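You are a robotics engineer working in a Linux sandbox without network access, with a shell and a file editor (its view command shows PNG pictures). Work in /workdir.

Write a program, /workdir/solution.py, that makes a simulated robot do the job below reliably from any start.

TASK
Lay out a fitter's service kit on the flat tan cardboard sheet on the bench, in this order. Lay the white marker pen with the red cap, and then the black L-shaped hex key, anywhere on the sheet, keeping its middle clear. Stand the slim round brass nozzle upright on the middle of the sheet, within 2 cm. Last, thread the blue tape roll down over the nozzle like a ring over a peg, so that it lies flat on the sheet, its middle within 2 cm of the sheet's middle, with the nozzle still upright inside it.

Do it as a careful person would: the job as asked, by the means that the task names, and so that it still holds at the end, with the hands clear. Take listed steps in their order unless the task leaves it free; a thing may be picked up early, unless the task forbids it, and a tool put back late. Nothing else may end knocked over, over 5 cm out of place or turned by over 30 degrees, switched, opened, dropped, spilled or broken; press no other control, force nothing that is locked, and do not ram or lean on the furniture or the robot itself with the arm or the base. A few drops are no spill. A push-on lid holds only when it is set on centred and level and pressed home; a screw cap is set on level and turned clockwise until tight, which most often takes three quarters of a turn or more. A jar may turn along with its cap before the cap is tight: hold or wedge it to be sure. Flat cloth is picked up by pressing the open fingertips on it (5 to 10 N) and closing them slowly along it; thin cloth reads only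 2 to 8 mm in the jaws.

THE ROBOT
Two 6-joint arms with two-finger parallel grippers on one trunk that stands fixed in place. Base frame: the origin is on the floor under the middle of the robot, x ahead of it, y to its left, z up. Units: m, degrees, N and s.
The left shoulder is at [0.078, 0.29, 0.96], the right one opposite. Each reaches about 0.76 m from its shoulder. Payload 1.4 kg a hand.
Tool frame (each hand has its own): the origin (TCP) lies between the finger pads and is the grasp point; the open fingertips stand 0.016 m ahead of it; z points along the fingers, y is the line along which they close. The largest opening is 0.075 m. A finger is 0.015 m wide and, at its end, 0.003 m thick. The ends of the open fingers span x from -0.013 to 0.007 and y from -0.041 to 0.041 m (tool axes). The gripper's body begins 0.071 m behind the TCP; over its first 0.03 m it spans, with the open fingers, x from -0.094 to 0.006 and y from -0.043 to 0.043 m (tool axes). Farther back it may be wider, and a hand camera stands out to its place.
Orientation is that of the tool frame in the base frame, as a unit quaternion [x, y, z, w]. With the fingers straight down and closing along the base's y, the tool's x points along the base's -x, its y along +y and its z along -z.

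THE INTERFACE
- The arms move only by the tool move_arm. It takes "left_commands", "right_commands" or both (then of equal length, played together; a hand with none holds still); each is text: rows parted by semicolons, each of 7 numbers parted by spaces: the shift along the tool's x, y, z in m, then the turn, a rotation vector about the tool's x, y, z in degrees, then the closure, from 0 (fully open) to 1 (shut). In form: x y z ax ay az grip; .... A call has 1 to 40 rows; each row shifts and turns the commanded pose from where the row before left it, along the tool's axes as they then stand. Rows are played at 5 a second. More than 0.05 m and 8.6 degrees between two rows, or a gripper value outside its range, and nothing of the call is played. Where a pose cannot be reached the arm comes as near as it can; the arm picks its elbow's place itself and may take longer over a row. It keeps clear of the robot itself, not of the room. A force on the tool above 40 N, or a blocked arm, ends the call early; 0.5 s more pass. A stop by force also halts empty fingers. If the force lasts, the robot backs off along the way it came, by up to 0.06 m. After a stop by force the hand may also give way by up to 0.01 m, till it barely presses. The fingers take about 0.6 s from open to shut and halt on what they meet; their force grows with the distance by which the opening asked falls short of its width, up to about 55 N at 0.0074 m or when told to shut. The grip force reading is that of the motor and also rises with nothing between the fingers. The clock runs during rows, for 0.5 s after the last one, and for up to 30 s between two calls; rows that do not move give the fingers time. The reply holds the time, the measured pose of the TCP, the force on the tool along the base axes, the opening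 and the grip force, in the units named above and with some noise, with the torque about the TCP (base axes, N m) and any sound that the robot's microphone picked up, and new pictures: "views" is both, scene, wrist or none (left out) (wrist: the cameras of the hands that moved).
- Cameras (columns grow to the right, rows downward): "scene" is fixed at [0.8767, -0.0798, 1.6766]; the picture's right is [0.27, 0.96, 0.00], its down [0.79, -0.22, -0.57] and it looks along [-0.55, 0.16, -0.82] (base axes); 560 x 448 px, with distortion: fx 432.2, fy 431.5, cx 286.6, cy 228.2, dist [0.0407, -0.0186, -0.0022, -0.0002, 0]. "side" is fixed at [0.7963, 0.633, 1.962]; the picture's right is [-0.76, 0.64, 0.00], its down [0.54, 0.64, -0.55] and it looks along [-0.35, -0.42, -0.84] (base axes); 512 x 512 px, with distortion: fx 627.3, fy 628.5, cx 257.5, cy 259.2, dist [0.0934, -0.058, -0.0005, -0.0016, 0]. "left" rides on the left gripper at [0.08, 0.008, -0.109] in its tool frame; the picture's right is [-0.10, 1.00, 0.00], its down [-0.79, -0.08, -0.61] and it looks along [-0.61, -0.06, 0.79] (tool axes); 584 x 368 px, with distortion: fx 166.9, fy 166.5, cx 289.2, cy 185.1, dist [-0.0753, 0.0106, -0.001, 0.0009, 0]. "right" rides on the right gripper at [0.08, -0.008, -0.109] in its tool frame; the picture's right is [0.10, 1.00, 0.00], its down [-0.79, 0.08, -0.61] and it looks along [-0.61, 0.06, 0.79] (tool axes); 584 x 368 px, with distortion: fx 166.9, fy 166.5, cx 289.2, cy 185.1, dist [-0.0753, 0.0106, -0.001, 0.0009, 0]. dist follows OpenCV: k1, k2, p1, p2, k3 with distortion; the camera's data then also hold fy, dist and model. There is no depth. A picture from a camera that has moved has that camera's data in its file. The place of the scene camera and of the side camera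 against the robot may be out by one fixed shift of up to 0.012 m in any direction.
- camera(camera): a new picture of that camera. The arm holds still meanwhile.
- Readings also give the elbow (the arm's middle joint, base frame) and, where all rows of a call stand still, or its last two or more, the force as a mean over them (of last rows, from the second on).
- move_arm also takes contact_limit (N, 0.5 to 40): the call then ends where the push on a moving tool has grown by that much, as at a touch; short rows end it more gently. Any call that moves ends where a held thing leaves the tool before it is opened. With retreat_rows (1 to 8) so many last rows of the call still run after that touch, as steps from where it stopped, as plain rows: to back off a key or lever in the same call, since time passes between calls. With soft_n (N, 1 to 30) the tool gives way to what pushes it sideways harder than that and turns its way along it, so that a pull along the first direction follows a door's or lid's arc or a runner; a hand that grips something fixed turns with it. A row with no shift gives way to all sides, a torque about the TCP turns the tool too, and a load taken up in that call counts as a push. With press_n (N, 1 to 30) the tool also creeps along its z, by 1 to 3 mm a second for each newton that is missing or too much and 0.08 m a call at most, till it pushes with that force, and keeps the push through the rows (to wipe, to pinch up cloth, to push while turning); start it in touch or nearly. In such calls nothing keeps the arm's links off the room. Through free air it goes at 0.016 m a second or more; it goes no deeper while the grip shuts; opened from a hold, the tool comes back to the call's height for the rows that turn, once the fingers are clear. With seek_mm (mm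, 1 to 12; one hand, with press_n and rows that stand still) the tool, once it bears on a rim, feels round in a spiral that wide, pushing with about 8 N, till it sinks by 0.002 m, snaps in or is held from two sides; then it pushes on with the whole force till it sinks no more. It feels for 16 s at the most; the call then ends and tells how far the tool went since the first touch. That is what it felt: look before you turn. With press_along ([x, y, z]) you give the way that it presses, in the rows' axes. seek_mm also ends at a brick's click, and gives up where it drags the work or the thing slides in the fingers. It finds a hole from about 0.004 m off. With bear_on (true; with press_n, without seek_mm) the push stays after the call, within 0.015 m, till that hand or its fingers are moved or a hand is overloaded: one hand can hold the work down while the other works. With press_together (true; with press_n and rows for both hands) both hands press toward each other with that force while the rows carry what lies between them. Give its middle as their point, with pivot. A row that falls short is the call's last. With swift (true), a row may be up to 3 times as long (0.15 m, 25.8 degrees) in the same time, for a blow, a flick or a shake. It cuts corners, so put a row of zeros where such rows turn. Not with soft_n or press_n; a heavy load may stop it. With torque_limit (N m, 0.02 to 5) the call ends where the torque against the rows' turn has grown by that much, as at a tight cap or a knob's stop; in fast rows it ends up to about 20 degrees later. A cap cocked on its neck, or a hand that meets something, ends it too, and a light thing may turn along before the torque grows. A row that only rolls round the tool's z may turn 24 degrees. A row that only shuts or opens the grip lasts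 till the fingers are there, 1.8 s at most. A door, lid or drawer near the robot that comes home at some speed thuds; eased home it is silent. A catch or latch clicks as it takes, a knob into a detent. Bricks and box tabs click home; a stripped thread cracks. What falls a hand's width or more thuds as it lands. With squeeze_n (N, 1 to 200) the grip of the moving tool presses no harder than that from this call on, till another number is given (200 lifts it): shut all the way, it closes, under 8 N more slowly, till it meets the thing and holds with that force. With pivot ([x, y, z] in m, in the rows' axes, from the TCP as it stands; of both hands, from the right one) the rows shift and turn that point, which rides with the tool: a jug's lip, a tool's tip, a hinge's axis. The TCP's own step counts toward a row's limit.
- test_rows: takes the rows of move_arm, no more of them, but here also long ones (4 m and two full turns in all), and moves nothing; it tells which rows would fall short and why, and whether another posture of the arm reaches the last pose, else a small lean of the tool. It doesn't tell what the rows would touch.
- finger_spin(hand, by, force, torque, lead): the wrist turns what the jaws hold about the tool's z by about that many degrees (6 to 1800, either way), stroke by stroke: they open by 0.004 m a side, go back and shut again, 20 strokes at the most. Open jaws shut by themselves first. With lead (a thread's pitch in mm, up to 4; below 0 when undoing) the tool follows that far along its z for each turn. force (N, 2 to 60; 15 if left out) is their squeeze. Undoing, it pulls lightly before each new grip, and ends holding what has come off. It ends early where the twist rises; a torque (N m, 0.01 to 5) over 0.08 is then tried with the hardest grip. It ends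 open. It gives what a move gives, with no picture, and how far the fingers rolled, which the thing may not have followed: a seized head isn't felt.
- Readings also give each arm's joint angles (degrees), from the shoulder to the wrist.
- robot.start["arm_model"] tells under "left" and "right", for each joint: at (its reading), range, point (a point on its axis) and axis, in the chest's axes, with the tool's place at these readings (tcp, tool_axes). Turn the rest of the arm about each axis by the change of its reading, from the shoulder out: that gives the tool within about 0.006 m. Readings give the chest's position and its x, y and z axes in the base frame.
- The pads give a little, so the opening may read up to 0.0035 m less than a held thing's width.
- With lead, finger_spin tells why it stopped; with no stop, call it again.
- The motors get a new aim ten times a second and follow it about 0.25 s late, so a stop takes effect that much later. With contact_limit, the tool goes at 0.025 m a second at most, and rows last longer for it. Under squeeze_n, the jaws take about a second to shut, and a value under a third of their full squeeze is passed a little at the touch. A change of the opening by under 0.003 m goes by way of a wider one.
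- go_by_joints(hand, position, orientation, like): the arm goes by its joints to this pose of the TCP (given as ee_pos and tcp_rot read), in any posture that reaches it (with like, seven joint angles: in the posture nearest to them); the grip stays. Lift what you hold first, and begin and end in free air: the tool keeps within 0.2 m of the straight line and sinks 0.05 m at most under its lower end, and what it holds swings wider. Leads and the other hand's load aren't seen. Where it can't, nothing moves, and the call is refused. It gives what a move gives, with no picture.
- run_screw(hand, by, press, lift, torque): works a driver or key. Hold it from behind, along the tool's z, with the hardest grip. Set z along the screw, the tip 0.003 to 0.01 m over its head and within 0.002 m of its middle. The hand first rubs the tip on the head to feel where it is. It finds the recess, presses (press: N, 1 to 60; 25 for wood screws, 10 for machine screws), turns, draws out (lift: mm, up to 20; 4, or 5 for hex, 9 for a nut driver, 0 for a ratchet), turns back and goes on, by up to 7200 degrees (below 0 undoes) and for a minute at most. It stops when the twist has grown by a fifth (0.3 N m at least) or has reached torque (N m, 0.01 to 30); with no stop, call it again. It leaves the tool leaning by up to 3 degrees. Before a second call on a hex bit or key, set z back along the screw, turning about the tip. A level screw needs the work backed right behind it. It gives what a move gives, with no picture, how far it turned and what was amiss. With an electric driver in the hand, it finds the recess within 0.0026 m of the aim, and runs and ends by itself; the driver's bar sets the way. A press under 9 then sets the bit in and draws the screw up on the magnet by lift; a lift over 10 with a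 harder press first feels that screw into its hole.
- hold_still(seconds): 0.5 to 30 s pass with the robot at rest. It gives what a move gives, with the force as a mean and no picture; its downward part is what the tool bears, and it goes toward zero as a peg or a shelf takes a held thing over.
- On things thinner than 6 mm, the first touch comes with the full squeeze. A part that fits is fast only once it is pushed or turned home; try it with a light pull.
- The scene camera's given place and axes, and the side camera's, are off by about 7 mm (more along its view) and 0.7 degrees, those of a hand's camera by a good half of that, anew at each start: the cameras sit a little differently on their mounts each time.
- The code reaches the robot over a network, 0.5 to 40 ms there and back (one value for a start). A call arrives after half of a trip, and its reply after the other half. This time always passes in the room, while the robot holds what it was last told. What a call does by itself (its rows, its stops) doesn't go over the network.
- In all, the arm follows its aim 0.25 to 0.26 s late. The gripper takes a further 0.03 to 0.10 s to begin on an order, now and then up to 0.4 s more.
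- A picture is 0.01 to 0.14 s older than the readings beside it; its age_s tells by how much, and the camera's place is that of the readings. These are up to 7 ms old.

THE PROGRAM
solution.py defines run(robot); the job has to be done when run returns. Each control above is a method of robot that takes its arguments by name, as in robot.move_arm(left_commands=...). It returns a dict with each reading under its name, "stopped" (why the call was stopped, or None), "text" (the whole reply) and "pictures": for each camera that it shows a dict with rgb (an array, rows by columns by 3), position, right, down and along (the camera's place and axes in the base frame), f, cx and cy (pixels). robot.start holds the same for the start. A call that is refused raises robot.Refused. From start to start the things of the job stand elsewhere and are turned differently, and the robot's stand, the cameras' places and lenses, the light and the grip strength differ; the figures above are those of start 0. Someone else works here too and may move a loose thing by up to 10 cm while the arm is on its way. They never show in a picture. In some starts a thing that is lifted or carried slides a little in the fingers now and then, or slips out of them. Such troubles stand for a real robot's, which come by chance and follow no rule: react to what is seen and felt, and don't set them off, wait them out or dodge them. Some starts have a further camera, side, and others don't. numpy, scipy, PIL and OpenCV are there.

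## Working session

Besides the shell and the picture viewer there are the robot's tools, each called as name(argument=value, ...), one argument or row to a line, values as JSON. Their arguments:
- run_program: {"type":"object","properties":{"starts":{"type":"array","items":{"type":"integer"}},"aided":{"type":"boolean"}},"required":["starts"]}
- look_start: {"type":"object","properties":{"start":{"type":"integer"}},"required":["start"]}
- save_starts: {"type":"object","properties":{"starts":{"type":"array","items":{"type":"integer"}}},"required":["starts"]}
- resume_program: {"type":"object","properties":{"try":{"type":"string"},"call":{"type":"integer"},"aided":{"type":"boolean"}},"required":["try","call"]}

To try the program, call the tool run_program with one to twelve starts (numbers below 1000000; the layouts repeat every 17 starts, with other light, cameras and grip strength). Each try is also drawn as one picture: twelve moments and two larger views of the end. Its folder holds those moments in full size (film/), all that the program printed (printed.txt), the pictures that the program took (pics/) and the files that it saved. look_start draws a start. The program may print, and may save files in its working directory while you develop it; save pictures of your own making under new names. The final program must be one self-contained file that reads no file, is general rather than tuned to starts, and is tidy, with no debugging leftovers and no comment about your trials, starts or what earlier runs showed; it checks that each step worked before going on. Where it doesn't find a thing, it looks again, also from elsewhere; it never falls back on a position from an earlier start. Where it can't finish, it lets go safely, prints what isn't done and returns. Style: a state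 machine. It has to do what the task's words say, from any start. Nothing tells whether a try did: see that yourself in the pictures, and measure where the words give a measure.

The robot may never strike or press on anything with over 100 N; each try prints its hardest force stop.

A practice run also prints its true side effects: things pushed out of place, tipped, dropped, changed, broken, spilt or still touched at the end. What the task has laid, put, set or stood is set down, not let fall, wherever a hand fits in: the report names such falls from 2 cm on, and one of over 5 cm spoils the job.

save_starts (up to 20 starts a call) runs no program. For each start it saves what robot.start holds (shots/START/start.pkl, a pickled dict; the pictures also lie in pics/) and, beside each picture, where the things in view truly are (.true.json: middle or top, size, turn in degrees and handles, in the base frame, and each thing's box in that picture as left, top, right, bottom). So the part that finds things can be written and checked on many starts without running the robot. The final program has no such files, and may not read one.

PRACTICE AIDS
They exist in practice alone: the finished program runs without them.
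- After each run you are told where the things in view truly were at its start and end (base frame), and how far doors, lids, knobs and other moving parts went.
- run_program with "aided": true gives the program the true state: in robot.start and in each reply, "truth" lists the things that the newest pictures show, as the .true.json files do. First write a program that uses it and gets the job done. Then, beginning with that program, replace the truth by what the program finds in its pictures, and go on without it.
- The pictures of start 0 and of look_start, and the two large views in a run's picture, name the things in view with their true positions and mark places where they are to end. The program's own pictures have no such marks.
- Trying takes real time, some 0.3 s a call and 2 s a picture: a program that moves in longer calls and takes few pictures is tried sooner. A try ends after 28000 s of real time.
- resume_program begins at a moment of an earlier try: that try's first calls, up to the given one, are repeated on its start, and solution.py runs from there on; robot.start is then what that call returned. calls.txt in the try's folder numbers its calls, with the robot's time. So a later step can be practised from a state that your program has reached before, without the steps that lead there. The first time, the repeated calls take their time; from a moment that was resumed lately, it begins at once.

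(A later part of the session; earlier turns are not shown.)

View /workdir/runs/022_start203/film.png

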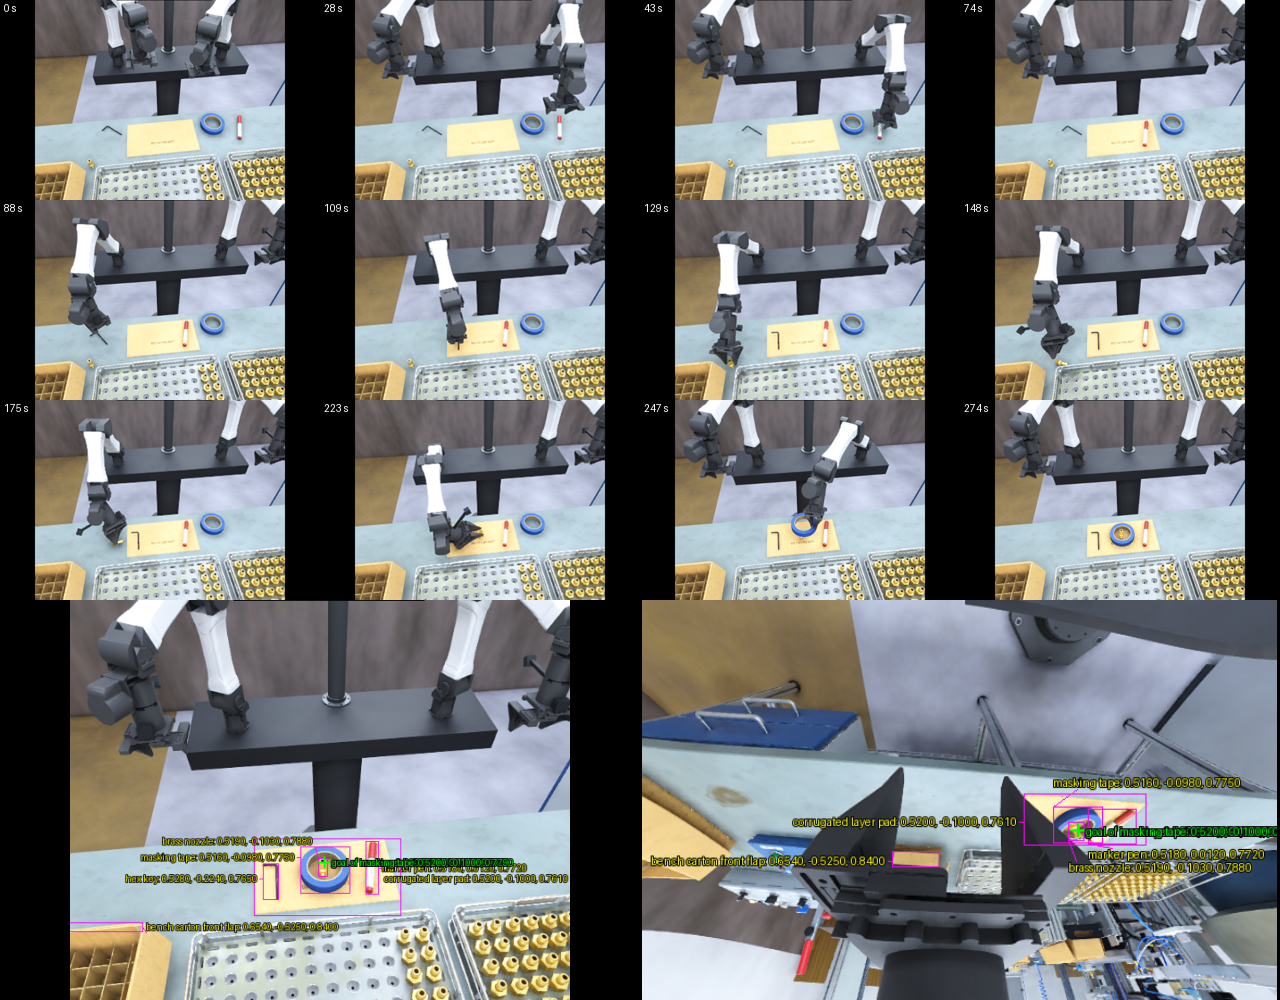

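run_program(
  starts=[212,213,214,215,216,217,218,219,220,221,222,223],
)

```text
start 212: the program ran to its end; ended at 180 s after 161 calls; force stops 0; side effects: none; picture: runs/023_start212/film.png
truly, at the start (base frame, m): marker pen middle [0.362, 0.406, 0.769], turned -51.0 degrees; corrugated layer pad middle [0.42, 0.0, 0.761], turned 0.0 degrees; hex key middle [0.374, -0.312, 0.762], turned -124.0 degrees; brass nozzle middle [0.336, -0.193, 0.785], turned -125.0 degrees; masking tape middle [0.418, 0.242, 0.772], turned 88.0 degrees; brass fitting middle [0.61, 0.172, 0.807], turned -26.0 degrees; brass fitting middle [0.61, 0.278, 0.807], turned 157.0 degrees; brass fitting middle [0.609, 0.136, 0.807], turned -139.0 degrees; brass fitting middle [0.609, 0.314, 0.807], turned -80.0 degrees; brass fitting middle [0.61, 0.351, 0.807], turned 157.0 degrees; brass fitting middle [0.646, 0.173, 0.807], turned -150.0 degrees; brass fitting middle [0.646, 0.277, 0.807], turned 28.0 degrees; brass fitting middle [0.647, 0.136, 0.807], turned 159.0 degrees; brass fitting middle [0.609, 0.388, 0.807], turned 160.0 degrees; brass fitting middle [0.646, 0.314, 0.807], turned 85.0 degrees; brass fitting middle [0.647, 0.351, 0.807], turned 36.0 degrees
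truly, at the end (base frame, m): marker pen middle [0.416, 0.11, 0.772], turned -15.0 degrees; corrugated layer pad middle [0.42, 0.0, 0.761], turned 0.0 degrees; hex key middle [0.431, -0.12, 0.765], turned 180.0 degrees; brass nozzle middle [0.418, -0.002, 0.788], turned -124.0 degrees; masking tape middle [0.406, 0.003, 0.775], turned 85.0 degrees; bench carton front flap middle [0.554, -0.425, 0.84], turned to 258.0 degrees (shut 0.0, open 240.0); brass fitting middle [0.61, 0.425, 0.807], turned 164.0 degrees; brass fitting middle [0.609, 0.461, 0.807], turned 40.0 degrees; brass fitting middle [0.609, 0.388, 0.807], turned 160.0 degrees; brass fitting middle [0.609, 0.498, 0.807], turned 161.0 degrees; brass fitting middle [0.61, 0.351, 0.807], turned 157.0 degrees; brass fitting middle [0.61, 0.535, 0.807], turned 90.0 degrees; brass fitting middle [0.609, 0.314, 0.807], turned -80.0 degrees; brass fitting middle [0.61, 0.278, 0.807], turned 157.0 degrees; brass fitting middle [0.647, 0.424, 0.807], turned 20.0 degrees; brass fitting middle [0.646, 0.461, 0.807], turned 42.0 degrees
truly, parts that move: bench carton front flap turns from 0 (shut) to 240 (open) degrees: 258 at the start, 258 to 258 on the way, 258 at the end; bench carton left flap turns from 0 (shut) to 240 (open) degrees: 255 at the start, 255 to 255 on the way, 255 at the end; bench carton right flap turns from 0 (shut) to 240 (open) degrees: 255 at the start, 255 to 255 on the way, 255 at the end
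The kit is laid out.

start 213: the program ran to its end; ended at 250 s after 217 calls; force stops 0; side effects: none; picture: runs/023_start213/film.png
truly, at the start (base frame, m): marker pen middle [0.517, 0.416, 0.769], turned 123.0 degrees; corrugated layer pad middle [0.475, -0.008, 0.761], turned -14.0 degrees; hex key middle [0.466, -0.369, 0.762], turned 97.0 degrees; brass nozzle middle [0.595, -0.325, 0.785], turned -139.0 degrees; masking tape middle [0.448, 0.243, 0.772], turned -96.0 degrees
truly, at the end (base frame, m): marker pen middle [0.505, 0.103, 0.772], turned 150.0 degrees; corrugated layer pad middle [0.48, -0.007, 0.761], turned -15.0 degrees; hex key middle [0.454, -0.129, 0.765], turned 149.0 degrees; brass nozzle middle [0.482, -0.008, 0.788], turned 129.0 degrees; masking tape middle [0.472, 0.003, 0.775], turned -88.0 degrees; bench carton front flap middle [0.654, -0.425, 0.84], turned to 258.0 degrees (shut 0.0, open 240.0)
truly, parts that move: bench carton front flap turns from 0 (shut) to 240 (open) degrees: 258 at the start, 258 to 258 on the way, 258 at the end; bench carton left flap turns from 0 (shut) to 240 (open) degrees: 255 at the start, 255 to 255 on the way, 255 at the end; bench carton right flap turns from 0 (shut) to 240 (open) degrees: 255 at the start, 255 to 255 on the way, 255 at the end
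CARRY: stopped in row 10 (right hand): the held thing left the tool; the commanded pose is now the measured one
The kit is laid out.

start 214: the program ran to its end; ended at 206 s after 183 calls; force stops 0; side effects: none; picture: runs/023_start214/film.png
truly, at the start (base frame, m): marker pen middle [0.338, 0.372, 0.769], turned 76.0 degrees; corrugated layer pad middle [0.459, -0.121, 0.761], turned -179.0 degrees; hex key middle [0.421, -0.477, 0.762], turned -99.0 degrees; brass nozzle middle [0.504, -0.412, 0.785], turned 26.0 degrees; masking tape middle [0.445, 0.155, 0.772], turned 175.0 degrees; brass fitting middle [0.609, 0.398, 0.807], turned 161.0 degrees; brass fitting middle [0.61, 0.435, 0.807], turned 90.0 degrees; brass fitting middle [0.609, 0.361, 0.807], turned 40.0 degrees; brass fitting middle [0.61, 0.325, 0.807], turned 164.0 degrees; bench carton front flap middle [0.554, -0.525, 0.84], turned to 258.0 degrees (shut 0.0, open 240.0); brass fitting middle [0.609, 0.288, 0.807], turned 160.0 degrees; brass fitting middle [0.646, 0.398, 0.807], turned 156.0 degrees; brass fitting middle [0.646, 0.436, 0.807], turned -33.0 degrees; brass fitting middle [0.61, 0.251, 0.807], turned 157.0 degrees; brass fitting middle [0.646, 0.361, 0.807], turned 42.0 degrees; brass fitting middle [0.647, 0.324, 0.807], turned 20.0 degrees
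truly, at the end (base frame, m): marker pen middle [0.457, -0.011, 0.771], turned 16.0 degrees; corrugated layer pad middle [0.459, -0.121, 0.761], turned -179.0 degrees; hex key middle [0.454, -0.217, 0.765], turned -29.0 degrees; brass nozzle middle [0.457, -0.12, 0.788], turned 28.0 degrees; masking tape middle [0.462, -0.124, 0.775], turned -178.0 degrees; bench carton front flap middle [0.554, -0.525, 0.84], turned to 258.0 degrees (shut 0.0, open 240.0); brass fitting middle [0.61, 0.435, 0.807], turned 90.0 degrees; brass fitting middle [0.609, 0.398, 0.807], turned 161.0 degrees; brass fitting middle [0.609, 0.361, 0.807], turned 40.0 degrees; brass fitting middle [0.61, 0.325, 0.807], turned 164.0 degrees; brass fitting middle [0.609, 0.288, 0.807], turned 160.0 degrees; brass fitting middle [0.646, 0.436, 0.807], turned -33.0 degrees; brass fitting middle [0.646, 0.398, 0.807], turned 156.0 degrees; brass fitting middle [0.646, 0.361, 0.807], turned 42.0 degrees; brass fitting middle [0.61, 0.251, 0.807], turned 157.0 degrees; brass fitting middle [0.647, 0.324, 0.807], turned 20.0 degrees
truly, parts that move: bench carton front flap turns from 0 (shut) to 240 (open) degrees: 258 at the start, 258 to 258 on the way, 258 at the end; bench carton left flap turns from 0 (shut) to 240 (open) degrees: 255 at the start, 255 to 255 on the way, 255 at the end; bench carton right flap turns from 0 (shut) to 240 (open) degrees: 255 at the start, 255 to 255 on the way, 255 at the end
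GRASP: stopped in row 7 (right hand): the held thing left the tool; the commanded pose is now the measured one
The kit is laid out.

start 215: the program ran to its end; ended at 184 s after 160 calls; force stops 0; side effects: none; picture: runs/023_start215/film.png
truly, at the start (base frame, m): marker pen middle [0.445, 0.335, 0.769], turned 166.0 degrees; corrugated layer pad middle [0.47, -0.05, 0.761], turned 0.0 degrees; hex key middle [0.498, -0.337, 0.762], turned -158.0 degrees; brass nozzle middle [0.52, -0.238, 0.785], turned -153.0 degrees; masking tape middle [0.45, 0.2, 0.772], turned -90.0 degrees; brass fitting middle [0.66, 0.122, 0.807], turned -26.0 degrees; brass fitting middle [0.659, 0.086, 0.807], turned -139.0 degrees; brass fitting middle [0.66, 0.228, 0.807], turned 157.0 degrees; brass fitting middle [0.659, 0.264, 0.807], turned -80.0 degrees; brass fitting middle [0.696, 0.123, 0.807], turned -150.0 degrees; brass fitting middle [0.697, 0.086, 0.807], turned 159.0 degrees; brass fitting middle [0.66, 0.301, 0.807], turned 157.0 degrees
truly, at the end (base frame, m): marker pen middle [0.468, 0.065, 0.772], turned 165.0 degrees; corrugated layer pad middle [0.47, -0.05, 0.761], turned 0.0 degrees; hex key middle [0.456, -0.172, 0.765], turned -180.0 degrees; brass nozzle middle [0.471, -0.049, 0.788], turned -150.0 degrees; masking tape middle [0.464, -0.046, 0.775], turned -83.0 degrees; bench carton front flap middle [0.604, -0.475, 0.84], turned to 258.0 degrees (shut 0.0, open 240.0); brass fitting middle [0.659, 0.448, 0.807], turned 161.0 degrees; brass fitting middle [0.659, 0.411, 0.807], turned 40.0 degrees; brass fitting middle [0.66, 0.485, 0.807], turned 90.0 degrees; brass fitting middle [0.66, 0.375, 0.807], turned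 164.0 degrees; brass fitting middle [0.659, 0.338, 0.807], turned 160.0 degrees; brass fitting middle [0.66, 0.301, 0.807], turned 157.0 degrees
truly, parts that move: bench carton front flap turns from 0 (shut) to 240 (open) degrees: 258 at the start, 258 to 258 on the way, 258 at the end; bench carton left flap turns from 0 (shut) to 240 (open) degrees: 255 at the start, 255 to 255 on the way, 255 at the end; bench carton right flap turns from 0 (shut) to 240 (open) degrees: 255 at the start, 255 to 255 on the way, 255 at the end
The kit is laid out.

start 216: the program ran to its end; ended at 178 s after 157 calls; force stops 0; side effects: none; picture: runs/023_start216/film.png
truly, at the start (base frame, m): marker pen middle [0.394, 0.419, 0.769], turned 125.0 degrees; corrugated layer pad middle [0.42, -0.05, 0.761], turned 0.0 degrees; hex key middle [0.378, -0.425, 0.762], turned 1.0 degrees; brass nozzle middle [0.502, -0.375, 0.785], turned 125.0 degrees; masking tape middle [0.334, 0.171, 0.772], turned 92.0 degrees; bench carton front flap middle [0.554, -0.475, 0.84], turned to 258.0 degrees (shut 0.0, open 240.0); brass fitting middle [0.609, 0.448, 0.807], turned 161.0 degrees; brass fitting middle [0.609, 0.411, 0.807], turned 40.0 degrees; brass fitting middle [0.61, 0.485, 0.807], turned 90.0 degrees; brass fitting middle [0.61, 0.375, 0.807], turned 164.0 degrees; brass fitting middle [0.609, 0.338, 0.807], turned 160.0 degrees; brass fitting middle [0.61, 0.301, 0.807], turned 157.0 degrees; brass fitting middle [0.646, 0.448, 0.807], turned 156.0 degrees; brass fitting middle [0.646, 0.411, 0.807], turned 42.0 degrees; brass fitting middle [0.646, 0.486, 0.807], turned -33.0 degrees; brass fitting middle [0.647, 0.374, 0.807], turned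 20.0 degrees
truly, at the end (base frame, m): marker pen middle [0.418, 0.062, 0.772], turned 165.0 degrees; corrugated layer pad middle [0.421, -0.05, 0.761], turned 0.0 degrees; hex key middle [0.433, -0.151, 0.765], turned -1.0 degrees; brass nozzle middle [0.423, -0.048, 0.788], turned 129.0 degrees; masking tape middle [0.417, -0.042, 0.775], turned 95.0 degrees; bench carton front flap middle [0.554, -0.475, 0.84], turned to 258.0 degrees (shut 0.0, open 240.0); brass fitting middle [0.609, 0.448, 0.807], turned 161.0 degrees; brass fitting middle [0.609, 0.411, 0.807], turned 40.0 degrees; brass fitting middle [0.61, 0.485, 0.807], turned 90.0 degrees; brass fitting middle [0.61, 0.375, 0.807], turned 164.0 degrees; brass fitting middle [0.609, 0.338, 0.807], turned 160.0 degrees; brass fitting middle [0.61, 0.301, 0.807], turned 157.0 degrees; brass fitting middle [0.646, 0.448, 0.807], turned 156.0 degrees; brass fitting middle [0.646, 0.411, 0.807], turned 42.0 degrees; brass fitting middle [0.609, 0.264, 0.807], turned -80.0 degrees; brass fitting middle [0.646, 0.486, 0.807], turned -33.0 degrees
truly, parts that move: bench carton front flap turns from 0 (shut) to 240 (open) degrees: 258 at the start, 258 to 258 on the way, 258 at the end; bench carton left flap turns from 0 (shut) to 240 (open) degrees: 255 at the start, 255 to 255 on the way, 255 at the end; bench carton right flap turns from 0 (shut) to 240 (open) degrees: 255 at the start, 255 to 255 on the way, 255 at the end
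The kit is laid out.

start 217: the program ran to its end; ended at 193 s after 170 calls; force stops 0; side effects: none; picture: runs/023_start217/film.png
truly, at the start (base frame, m): marker pen middle [0.42, 0.486, 0.769], turned 124.0 degrees; corrugated layer pad middle [0.442, -0.019, 0.761], turned -2.0 degrees; hex key middle [0.385, -0.257, 0.762], turned 49.0 degrees; brass nozzle middle [0.543, -0.279, 0.785], turned 179.0 degrees; masking tape middle [0.392, 0.262, 0.772], turned -101.0 degrees; brass fitting middle [0.66, 0.172, 0.807], turned -26.0 degrees; brass fitting middle [0.659, 0.136, 0.807], turned -139.0 degrees; brass fitting middle [0.66, 0.278, 0.807], turned 157.0 degrees; brass fitting middle [0.659, 0.314, 0.807], turned -80.0 degrees; brass fitting middle [0.696, 0.173, 0.807], turned -150.0 degrees; brass fitting middle [0.697, 0.136, 0.807], turned 159.0 degrees; brass fitting middle [0.66, 0.351, 0.807], turned 157.0 degrees; brass fitting middle [0.696, 0.277, 0.807], turned 28.0 degrees; brass fitting middle [0.696, 0.314, 0.807], turned 85.0 degrees; brass fitting middle [0.659, 0.388, 0.807], turned 160.0 degrees; brass fitting middle [0.733, 0.172, 0.807], turned 160.0 degrees
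truly, at the end (base frame, m): marker pen middle [0.445, 0.094, 0.772], turned 163.0 degrees; corrugated layer pad middle [0.442, -0.019, 0.761], turned -2.0 degrees; hex key middle [0.45, -0.135, 0.765], turned 13.0 degrees; brass nozzle middle [0.444, -0.022, 0.788], turned 177.0 degrees; masking tape middle [0.439, -0.017, 0.775], turned -123.0 degrees; bench carton front flap middle [0.604, -0.425, 0.84], turned to 258.0 degrees (shut 0.0, open 240.0); brass fitting middle [0.66, 0.425, 0.807], turned 164.0 degrees; brass fitting middle [0.659, 0.461, 0.807], turned 40.0 degrees; brass fitting middle [0.659, 0.388, 0.807], turned 160.0 degrees; brass fitting middle [0.659, 0.498, 0.807], turned 161.0 degrees; brass fitting middle [0.66, 0.351, 0.807], turned 157.0 degrees; brass fitting middle [0.66, 0.535, 0.807], turned 90.0 degrees; brass fitting middle [0.659, 0.314, 0.807], turned -80.0 degrees; brass fitting middle [0.66, 0.278, 0.807], turned 157.0 degrees
truly, parts that move: bench carton front flap turns from 0 (shut) to 240 (open) degrees: 258 at the start, 258 to 258 on the way, 258 at the end; bench carton left flap turns from 0 (shut) to 240 (open) degrees: 255 at the start, 255 to 255 on the way, 255 at the end; bench carton right flap turns from 0 (shut) to 240 (open) degrees: 255 at the start, 255 to 255 on the way, 255 at the end
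GRASP: stopped in row 7 (left hand): the held thing left the tool; the commanded pose is now the measured one
The kit is laid out.

start 218: the program ran to its end; ended at 184 s after 160 calls; force stops 0; side effects: none; picture: runs/023_start218/film.png
truly, at the start (base frame, m): marker pen middle [0.412, 0.447, 0.769], turned 71.0 degrees; corrugated layer pad middle [0.459, -0.085, 0.761], turned 21.0 degrees; hex key middle [0.493, -0.384, 0.762], turned 155.0 degrees; brass nozzle middle [0.509, -0.3, 0.785], turned -95.0 degrees; masking tape middle [0.465, 0.221, 0.772], turned 4.0 degrees; brass fitting middle [0.659, 0.448, 0.807], turned 161.0 degrees; brass fitting middle [0.66, 0.485, 0.807], turned 90.0 degrees; brass fitting middle [0.659, 0.411, 0.807], turned 40.0 degrees; brass fitting middle [0.66, 0.375, 0.807], turned 164.0 degrees; brass fitting middle [0.659, 0.338, 0.807], turned 160.0 degrees; brass fitting middle [0.659, 0.086, 0.807], turned -139.0 degrees
truly, at the end (base frame, m): marker pen middle [0.421, 0.019, 0.772], turned 36.0 degrees; corrugated layer pad middle [0.459, -0.085, 0.761], turned 21.0 degrees; hex key middle [0.489, -0.215, 0.765], turned -174.0 degrees; brass nozzle middle [0.459, -0.086, 0.788], turned -94.0 degrees; masking tape middle [0.457, -0.092, 0.775], turned 17.0 degrees; bench carton front flap middle [0.604, -0.475, 0.84], turned to 258.0 degrees (shut 0.0, open 240.0); brass fitting middle [0.659, 0.448, 0.807], turned 161.0 degrees; brass fitting middle [0.659, 0.411, 0.807], turned 40.0 degrees; brass fitting middle [0.66, 0.485, 0.807], turned 90.0 degrees; brass fitting middle [0.66, 0.375, 0.807], turned 164.0 degrees; brass fitting middle [0.659, 0.338, 0.807], turned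 160.0 degrees; brass fitting middle [0.66, 0.301, 0.807], turned 157.0 degrees
truly, parts that move: bench carton front flap turns from 0 (shut) to 240 (open) degrees: 258 at the start, 258 to 258 on the way, 258 at the end; bench carton left flap turns from 0 (shut) to 240 (open) degrees: 255 at the start, 255 to 255 on the way, 255 at the end; bench carton right flap turns from 0 (shut) to 240 (open) degrees: 255 at the start, 255 to 255 on the way, 255 at the end
The kit is laid out.

start 219: the program ran to its end; ended at 218 s after 177 calls; force stops 0; side effects: none; picture: runs/023_start219/film.png
truly, at the start (base frame, m): marker pen middle [0.543, 0.307, 0.769], turned 80.0 degrees; corrugated layer pad middle [0.496, -0.105, 0.761], turned 3.0 degrees; hex key middle [0.472, -0.354, 0.762], turned -156.0 degrees; brass nozzle middle [0.581, -0.425, 0.785], turned -136.0 degrees; masking tape middle [0.489, 0.136, 0.772], turned 86.0 degrees; brass fitting middle [0.66, 0.072, 0.807], turned -26.0 degrees; brass fitting middle [0.659, 0.036, 0.807], turned -139.0 degrees; brass fitting middle [0.66, 0.178, 0.807], turned 157.0 degrees; brass fitting middle [0.659, 0.214, 0.807], turned -80.0 degrees; brass fitting middle [0.66, 0.251, 0.807], turned 157.0 degrees; brass fitting middle [0.696, 0.073, 0.807], turned -150.0 degrees; brass fitting middle [0.697, 0.036, 0.807], turned 159.0 degrees; brass fitting middle [0.696, 0.177, 0.807], turned 28.0 degrees; brass fitting middle [0.659, 0.288, 0.807], turned 160.0 degrees; brass fitting middle [0.696, 0.214, 0.807], turned 85.0 degrees; brass fitting middle [0.697, 0.251, 0.807], turned 36.0 degrees
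truly, at the end (base frame, m): marker pen middle [0.491, 0.008, 0.773], turned 167.0 degrees; corrugated layer pad middle [0.496, -0.105, 0.761], turned 3.0 degrees; hex key middle [0.509, -0.227, 0.765], turned -178.0 degrees; brass nozzle middle [0.5, -0.108, 0.788], turned -139.0 degrees; masking tape middle [0.496, -0.105, 0.775], turned 108.0 degrees; bench carton front flap middle [0.604, -0.525, 0.84], turned to 258.0 degrees (shut 0.0, open 240.0); brass fitting middle [0.66, 0.435, 0.807], turned 90.0 degrees; brass fitting middle [0.659, 0.398, 0.807], turned 161.0 degrees; brass fitting middle [0.659, 0.361, 0.807], turned 40.0 degrees; brass fitting middle [0.66, 0.325, 0.807], turned 164.0 degrees; brass fitting middle [0.659, 0.288, 0.807], turned 160.0 degrees
truly, parts that move: bench carton front flap turns from 0 (shut) to 240 (open) degrees: 258 at the start, 258 to 258 on the way, 258 at the end; bench carton left flap turns from 0 (shut) to 240 (open) degrees: 255 at the start, 255 to 255 on the way, 255 at the end; bench carton right flap turns from 0 (shut) to 240 (open) degrees: 255 at the start, 255 to 255 on the way, 255 at the end
DESCEND: the marker pen is not between the fingers
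The kit is laid out.

start 220: the program ran to its end; ended at 184 s after 157 calls; force stops 0; side effects: none; picture: runs/023_start220/film.png
truly, at the start (base frame, m): marker pen middle [0.51, 0.274, 0.769], turned 159.0 degrees; corrugated layer pad middle [0.52, -0.1, 0.761], turned 0.0 degrees; hex key middle [0.469, -0.332, 0.762], turned -130.0 degrees; brass nozzle middle [0.629, -0.401, 0.785], turned 86.0 degrees; masking tape middle [0.48, 0.148, 0.772], turned -169.0 degrees; brass fitting middle [0.71, 0.072, 0.807], turned -26.0 degrees; brass fitting middle [0.709, 0.036, 0.807], turned -139.0 degrees; brass fitting middle [0.71, 0.178, 0.807], turned 157.0 degrees; brass fitting middle [0.709, 0.214, 0.807], turned -80.0 degrees; brass fitting middle [0.71, 0.251, 0.807], turned 157.0 degrees
truly, at the end (base frame, m): marker pen middle [0.517, 0.011, 0.772], turned 165.0 degrees; corrugated layer pad middle [0.52, -0.101, 0.761], turned 0.0 degrees; hex key middle [0.53, -0.222, 0.765], turned 179.0 degrees; brass nozzle middle [0.525, -0.102, 0.788], turned 85.0 degrees; masking tape middle [0.515, -0.096, 0.775], turned -155.0 degrees; bench carton front flap middle [0.654, -0.525, 0.84], turned to 258.0 degrees (shut 0.0, open 240.0)
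truly, parts that move: bench carton front flap turns from 0 (shut) to 240 (open) degrees: 258 at the start, 258 to 258 on the way, 258 at the end; bench carton left flap turns from 0 (shut) to 240 (open) degrees: 255 at the start, 255 to 255 on the way, 255 at the end; bench carton right flap turns from 0 (shut) to 240 (open) degrees: 255 at the start, 255 to 255 on the way, 255 at the end
The kit is laid out.

start 221: the program ran to its end; ended at 181 s after 157 calls; force stops 0; side effects: none; picture: runs/023_start221/film.png
truly, at the start (base frame, m): marker pen middle [0.51, 0.437, 0.769], turned 44.0 degrees; corrugated layer pad middle [0.474, -0.006, 0.761], turned -166.0 degrees; hex key middle [0.379, -0.35, 0.762], turned 108.0 degrees; brass nozzle middle [0.391, -0.266, 0.785], turned -83.0 degrees; masking tape middle [0.397, 0.258, 0.772], turned -6.0 degrees; brass fitting middle [0.659, 0.086, 0.807], turned -139.0 degrees; brass fitting middle [0.66, 0.122, 0.807], turned -26.0 degrees; brass fitting middle [0.697, 0.086, 0.807], turned 159.0 degrees
truly, at the end (base frame, m): marker pen middle [0.448, 0.103, 0.772], turned 30.0 degrees; corrugated layer pad middle [0.474, -0.006, 0.761], turned -166.0 degrees; hex key middle [0.511, -0.126, 0.765], turned 179.0 degrees; brass nozzle middle [0.47, -0.009, 0.788], turned -79.0 degrees; masking tape middle [0.464, -0.002, 0.775], turned -25.0 degrees; bench carton front flap middle [0.604, -0.475, 0.84], turned to 258.0 degrees (shut 0.0, open 240.0); brass fitting middle [0.659, 0.448, 0.807], turned 161.0 degrees; brass fitting middle [0.659, 0.411, 0.807], turned 40.0 degrees; brass fitting middle [0.66, 0.485, 0.807], turned 90.0 degrees; brass fitting middle [0.66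, 0.375, 0.807], turned 164.0 degrees; brass fitting middle [0.659, 0.338, 0.807], turned 160.0 degrees; brass fitting middle [0.66, 0.301, 0.807], turned 157.0 degrees
truly, parts that move: bench carton front flap turns from 0 (shut) to 240 (open) degrees: 258 at the start, 258 to 258 on the way, 258 at the end; bench carton left flap turns from 0 (shut) to 240 (open) degrees: 255 at the start, 255 to 255 on the way, 255 at the end; bench carton right flap turns from 0 (shut) to 240 (open) degrees: 255 at the start, 255 to 255 on the way, 255 at the end
The kit is laid out.

start 222: the program ran to its end; ended at 205 s after 181 calls; force stops 0; side effects: none; picture: runs/023_start222/film.png
truly, at the start (base frame, m): marker pen middle [0.388, 0.386, 0.769], turned 12.0 degrees; corrugated layer pad middle [0.42, 0.0, 0.761], turned 0.0 degrees; hex key middle [0.46, -0.319, 0.762], turned 19.0 degrees; brass nozzle middle [0.478, -0.229, 0.785], turned -24.0 degrees; masking tape middle [0.367, 0.243, 0.772], turned 82.0 degrees; brass fitting middle [0.61, 0.172, 0.807], turned -26.0 degrees; brass fitting middle [0.609, 0.136, 0.807], turned -139.0 degrees; brass fitting middle [0.61, 0.278, 0.807], turned 157.0 degrees; brass fitting middle [0.609, 0.314, 0.807], turned -80.0 degrees; brass fitting middle [0.61, 0.351, 0.807], turned 157.0 degrees; brass fitting middle [0.646, 0.173, 0.807], turned -150.0 degrees; brass fitting middle [0.647, 0.136, 0.807], turned 159.0 degrees; brass fitting middle [0.646, 0.277, 0.807], turned 28.0 degrees; brass fitting middle [0.646, 0.314, 0.807], turned 85.0 degrees; brass fitting middle [0.609, 0.388, 0.807], turned 160.0 degrees; brass fitting middle [0.647, 0.351, 0.807], turned 36.0 degrees
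truly, at the end (base frame, m): marker pen middle [0.419, 0.109, 0.772], turned 15.0 degrees; corrugated layer pad middle [0.421, -0.001, 0.761], turned 0.0 degrees; hex key middle [0.441, -0.121, 0.765], turned 0.0 degrees; brass nozzle middle [0.424, 0.0, 0.788], turned -21.0 degrees; masking tape middle [0.412, 0.007, 0.775], turned 86.0 degrees; bench carton front flap middle [0.554, -0.425, 0.84], turned to 258.0 degrees (shut 0.0, open 240.0); brass fitting middle [0.61, 0.425, 0.807], turned 164.0 degrees; brass fitting middle [0.609, 0.461, 0.807], turned 40.0 degrees; brass fitting middle [0.609, 0.388, 0.807], turned 160.0 degrees; brass fitting middle [0.609, 0.498, 0.807], turned 161.0 degrees; brass fitting middle [0.61, 0.351, 0.807], turned 157.0 degrees; brass fitting middle [0.61, 0.535, 0.807], turned 90.0 degrees; brass fitting middle [0.609, 0.314, 0.807], turned -80.0 degrees; brass fitting middle [0.61, 0.278, 0.807], turned 157.0 degrees; brass fitting middle [0.647, 0.424, 0.807], turned 20.0 degrees; brass fitting middle [0.646, 0.461, 0.807], turned 42.0 degrees
truly, parts that move: bench carton front flap turns from 0 (shut) to 240 (open) degrees: 258 at the start, 258 to 258 on the way, 258 at the end; bench carton left flap turns from 0 (shut) to 240 (open) degrees: 255 at the start, 255 to 255 on the way, 255 at the end; bench carton right flap turns from 0 (shut) to 240 (open) degrees: 255 at the start, 255 to 255 on the way, 255 at the end
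CARRY: stopped in row 8 (right hand): the held thing left the tool; the commanded pose is now the measured one
The kit is laid out.

start 223: the program ran to its end; ended at 190 s after 167 calls; force stops 0; side effects: none; picture: runs/023_start223/film.png
truly, at the start (base frame, m): marker pen middle [0.472, 0.461, 0.769], turned 155.0 degrees; corrugated layer pad middle [0.498, 0.005, 0.761], turned -1.0 degrees; hex key middle [0.434, -0.407, 0.762], turned -152.0 degrees; brass nozzle middle [0.455, -0.232, 0.785], turned -44.0 degrees; masking tape middle [0.449, 0.333, 0.772], turned -179.0 degrees
truly, at the end (base frame, m): marker pen middle [0.5, 0.122, 0.772], turned 163.0 degrees; corrugated layer pad middle [0.499, 0.009, 0.761], turned -1.0 degrees; hex key middle [0.505, -0.115, 0.765], turned 179.0 degrees; brass nozzle middle [0.497, 0.006, 0.788], turned -45.0 degrees; masking tape middle [0.489, 0.012, 0.775], turned 168.0 degrees; bench carton front flap middle [0.654, -0.425, 0.84], turned to 258.0 degrees (shut 0.0, open 240.0)
truly, parts that move: bench carton front flap turns from 0 (shut) to 240 (open) degrees: 258 at the start, 258 to 258 on the way, 258 at the end; bench carton left flap turns from 0 (shut) to 240 (open) degrees: 255 at the start, 255 to 255 on the way, 255 at the end; bench carton right flap turns from 0 (shut) to 240 (open) degrees: 255 at the start, 255 to 255 on the way, 255 at the end
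DESCEND: the tape roll is not between the fingers
The kit is laid out.
```

View /workdir/runs/023_start213/film.png

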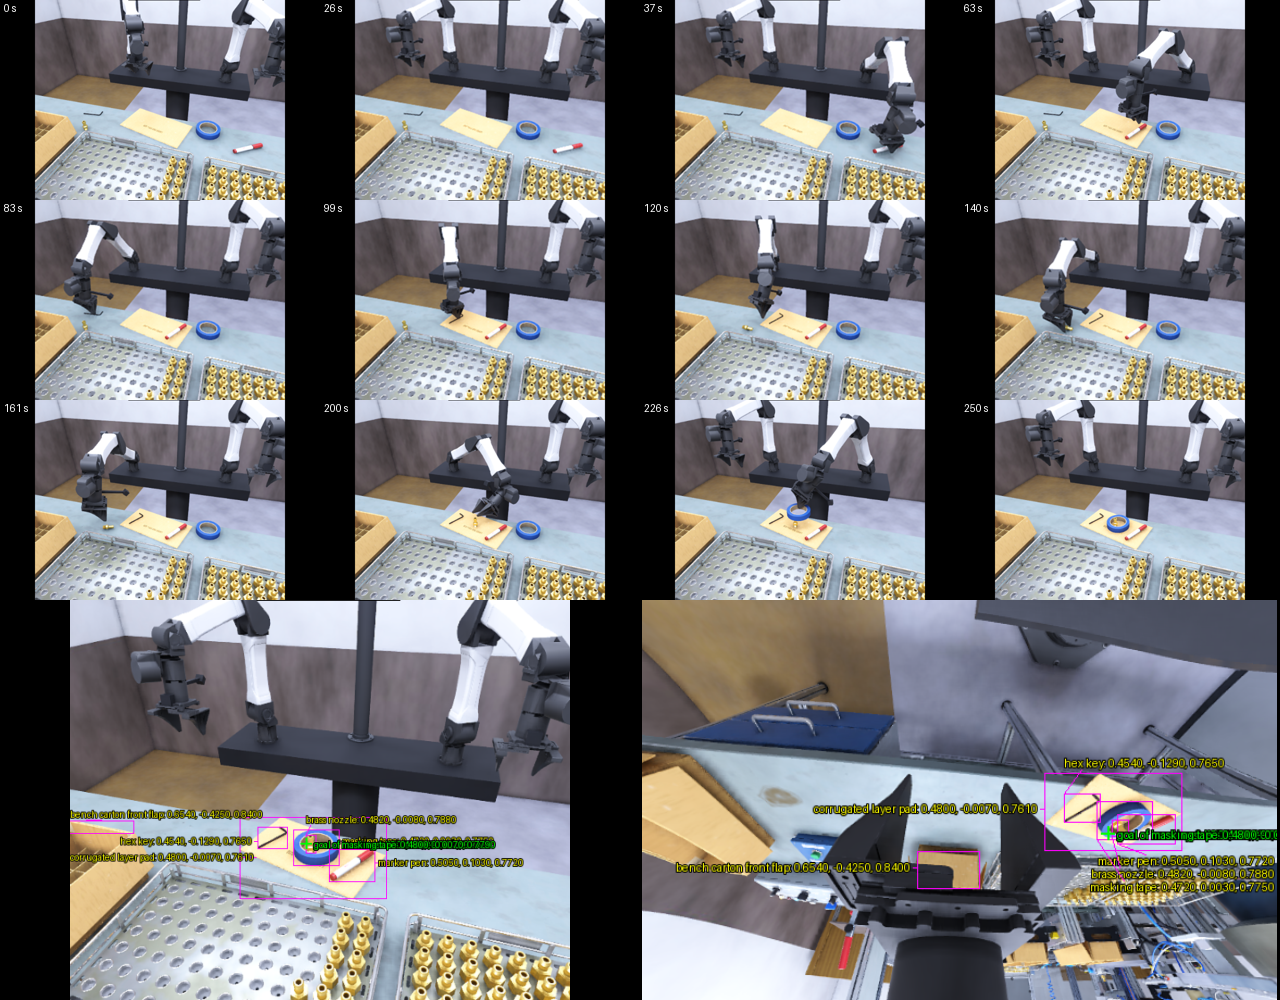

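View /workdir/runs/023_start212/film.png

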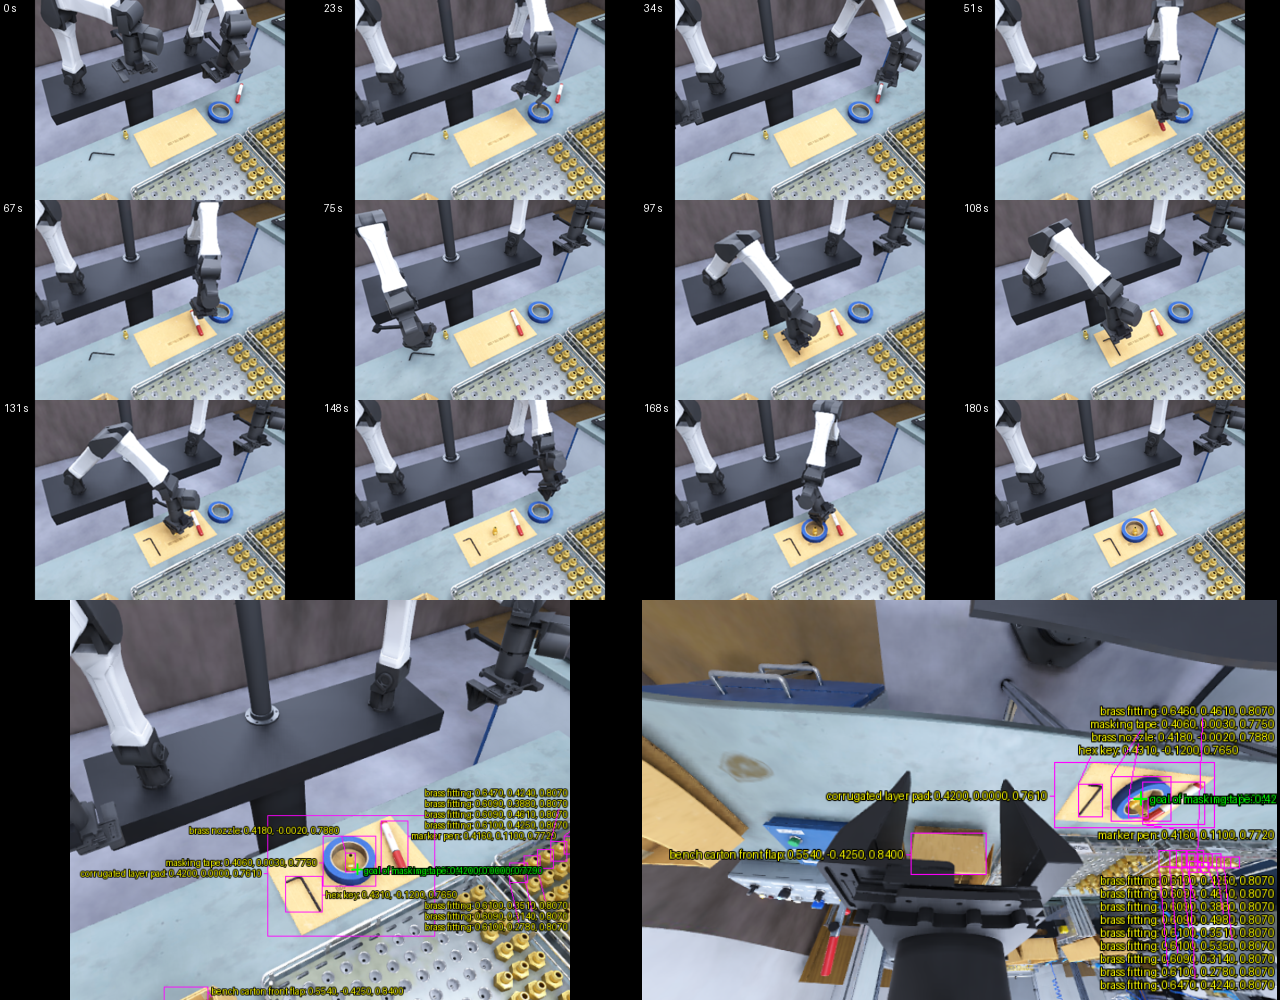

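```bash
cd /workdir && for s in 213 214 217 222; do echo == $s; grep -n -i "left the tool\|stopped" runs/023_start$s/calls.txt | cut -c1-200 | head; head -3 runs/023_start$s/calls.txt | cut -c1-200; done; grep -n "^def \|^class \|    def " solution.py | sed -n 1,200p
```

```text
== 213
1 2.5 s move_arm
2 2.5 s camera
3 6.7 s move_arm
== 214
1 1.5 s move_arm
2 3.6 s move_arm
3 3.6 s camera
== 217
1 2.9 s move_arm
2 5.1 s move_arm
3 5.1 s camera
== 222
1 2.9 s move_arm
2 5.1 s move_arm
3 5.1 s camera
39:def pose(position=(0, 0, 0), turn=(0, 0, 0)):
47:def level(x, y, z=0.0, yaw=0.0):
51:def raised(frame, height):
55:def nudged(frame, twist, centre):
60:def apply(frames, points):
65:def turn_of(frames):
69:def distance(a, b):
73:def unit(vectors):
77:def ramp(value, low, high):
81:class Chain:
84:    def __init__(self, start, side):
100:    def forward(self, angles):
113:    def inverse(self, tools):
132:    def room(self, angles):
139:def circle(centre, axis, radius, count=16):
145:def rod(start, end, radius, end_radius=None, count=16):
151:def beads(start, end, radius, count):
156:def gaps(balls, others):
160:def lowest(frames, balls):
171:def finger_parts(gap):
183:def hand_balls(gap):
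197:def tool_pose(position, heading, tilt, roll=0.0):
202:def heading_of(tool):
207:class Thing:
221:    def radius(self):
224:    def balls_at(self, frame):
227:    def rest_of(self, frame):
230:    def is_perched(self, frame):
233:    def is_round(self, rest):
237:    def coincides(self, first, second):
242:def leaning(height, half_length, leans):
303:def disc(radius):
307:class View:
310:    def __init__(self, name, picture):
322:    def project(self, points):
334:    def rays(self, pixels):
340:    def on_plane(self, pixels, height):
344:    def sample(self, image, points):
352:    def pixel_size(self, point):
355:    def faces(self, points, least=0.3):
359:    def draw(self, parts, frame, corner, size, scale=1.0, holes=()):
372:    def covered_by(self, balls):
382:    def balanced(self):
390:    def contrast(self, first, second):
395:    def light(self):
399:    def red(self):
403:    def blue(self):
407:    def brass(self):
417:    def dark(self):
423:    def tan(self):
429:    def bare(self):
437:def fit_silhouette(view, evidence, valid, parts, holes, frame_of, doubt):
462:    def drawn(at):
465:    def soft(image, blur):
482:def measure_mount(view, tool, gap):
493:def edge_rays(view, mask):
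515:class Calibration:
530:    def __init__(self, chains, fixed_cameras):
552:    def sheet(self):
557:    def joint_errors(self, side, angles):
561:    def tool(self, side, angles):
566:    def angles(self, side, tools):
573:    def camera(self, view, angles):
590:    def loosen_sheet(self, by):
593:    def observe(self, view, angles=None):
606:    def find_anew(self, view, angles, labels, patches, least_share):
625:    def match(self, view, angles, labels, patches, least_sides, least_share):
641:        def outside(scaled):
670:class Sighting:
677:    def weight(self):
682:class Finder:
685:    def __init__(self, world, thing, view):
696:    def fit(self, frame_of, doubt):
704:    def fit_resting(self, start):
708:    def fit_hanging(self, start):
713:    def sightings(self, starts):
716:    def can_see(self, point):
723:    def stands_alone(self, frame):
733:    def is_borne(self, frame):
739:    def guesses(self):
767:class Clutter:
772:    def __init__(self):
779:    def carve(self, views, sheet):
791:    def leave_out(self, balls):
797:    def measure(self):
805:    def clearance(self, points):
811:class World:
814:    def __init__(self, start):
826:    def sheet(self):
829:    def angles(self, side):
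832:    def tool(self, side):
835:    def gap(self, side):
838:    def ground(self, point):
842:    def off_bench(self, points):
846:    def see(self, pictures):
860:    def check_mount(self, view):
869:    def mask_hands(self, view):
875:    def map_out(self, views):
884:    def locate(self, views, but=None):
894:    def sight(self, thing, views):
905:        def agreeing(fit):
908:        def support(fit):
922:    def in_grip(self, thing, view):
942:class Trouble(Exception):
947:class Grip:
957:class Transfer:
965:def grips(thing, rest):
968:    def around(points, headings, tilts, rolls, tip_height, width, openings, easiest, extra=0.0):
998:class Planner:
1001:    def __init__(self, world, side=None, ignoring=()):
1007:    def crowding(self, frames, balls):
1013:    def near_clutter(self, frames, balls):
1017:    def strain(self, tools, opening, load=None, in_passing=False):
1034:    def access(self, frames, ways):
1046:    def transfer(self, thing, goals, goal_costs):
1063:    def onward(self, ways, frames, goals, goal_costs):
1069:    def viewpoint(self, spot, height, heading):
1078:    def route(self, start, goal, opening, least_height, load=None):
1091:        def strain(tools):
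1114:def turns(step):
1119:def room_on_sheet(thing, frames, sheet):
1126:def goals_on_sheet(planner, thing, rest):
1139:def goals_aside(planner, thing, rest):
1152:class Arm:
1158:    def __init__(self, robot, world, side):
1166:    def tool(self):
1170:    def gap(self):
1174:    def angles(self):
1177:    def postures(self, tools):
1183:    def posture(self, tool):
1186:    def start_afresh(self):
1193:    def rows_to(self, posture, opening):
1204:    def play(self, postures, openings):
1218:    def check_free(self, goal):
1225:    def follow(self, path, speed=0.16, opening=None):
1236:    def travel(self, path, speed, opening=None):
1243:    def straight(self, goal, speed=0.04):
1249:    def rise(self, height):
1253:    def settle(self, goal, within):
1264:    def touch_down(self, goal):
1279:    def ease_up(self):
1288:    def work_fingers(self, gently_to, then, speed):
1292:    def open(self, opening):
1295:    def shut(self, width):
1305:class State(Enum):
1322:class Job:
1329:    def __init__(self, robot):
1343:    def run(self):
1357:    def look(self, *sides):
1361:    def look_with(self, *cameras):
1370:    def travel(self, side, goal, opening=FULL_OPENING):
1379:    def park(self, *sides):
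1385:    def reach(self, side, goal, opening=FULL_OPENING):
1390:    def look_at(self, side, spot, height, heading):
1400:    def in_place(self, thing):
1408:    def next_thing(self):
1411:    def has_hold(self):
1414:    def check_hold(self):
1418:    def follow_slide(self, view):
1426:    def best_transfer(self, thing, goals, ignoring=()):
1430:    def best_step(self, thing, ignoring=()):
1451:    def aside(self, thing, rest):
1454:    def aim_at_goal(self):
1473:    def survey(self):
1488:    def choose(self):
1498:    def search(self):
1511:    def plan(self):
1530:    def approach(self):
1540:    def retarget(self, found):
1550:    def descend(self):
1566:    def grasp(self):
1588:    def carry(self):
1605:    def set_down(self):
1618:    def release(self):
1633:    def let_go(self):
1638:    def put_down_here(self):
1644:    def recover(self):
1657:    def inspect(self):
1673:    def give_up(self):
1682:def run(robot):
```

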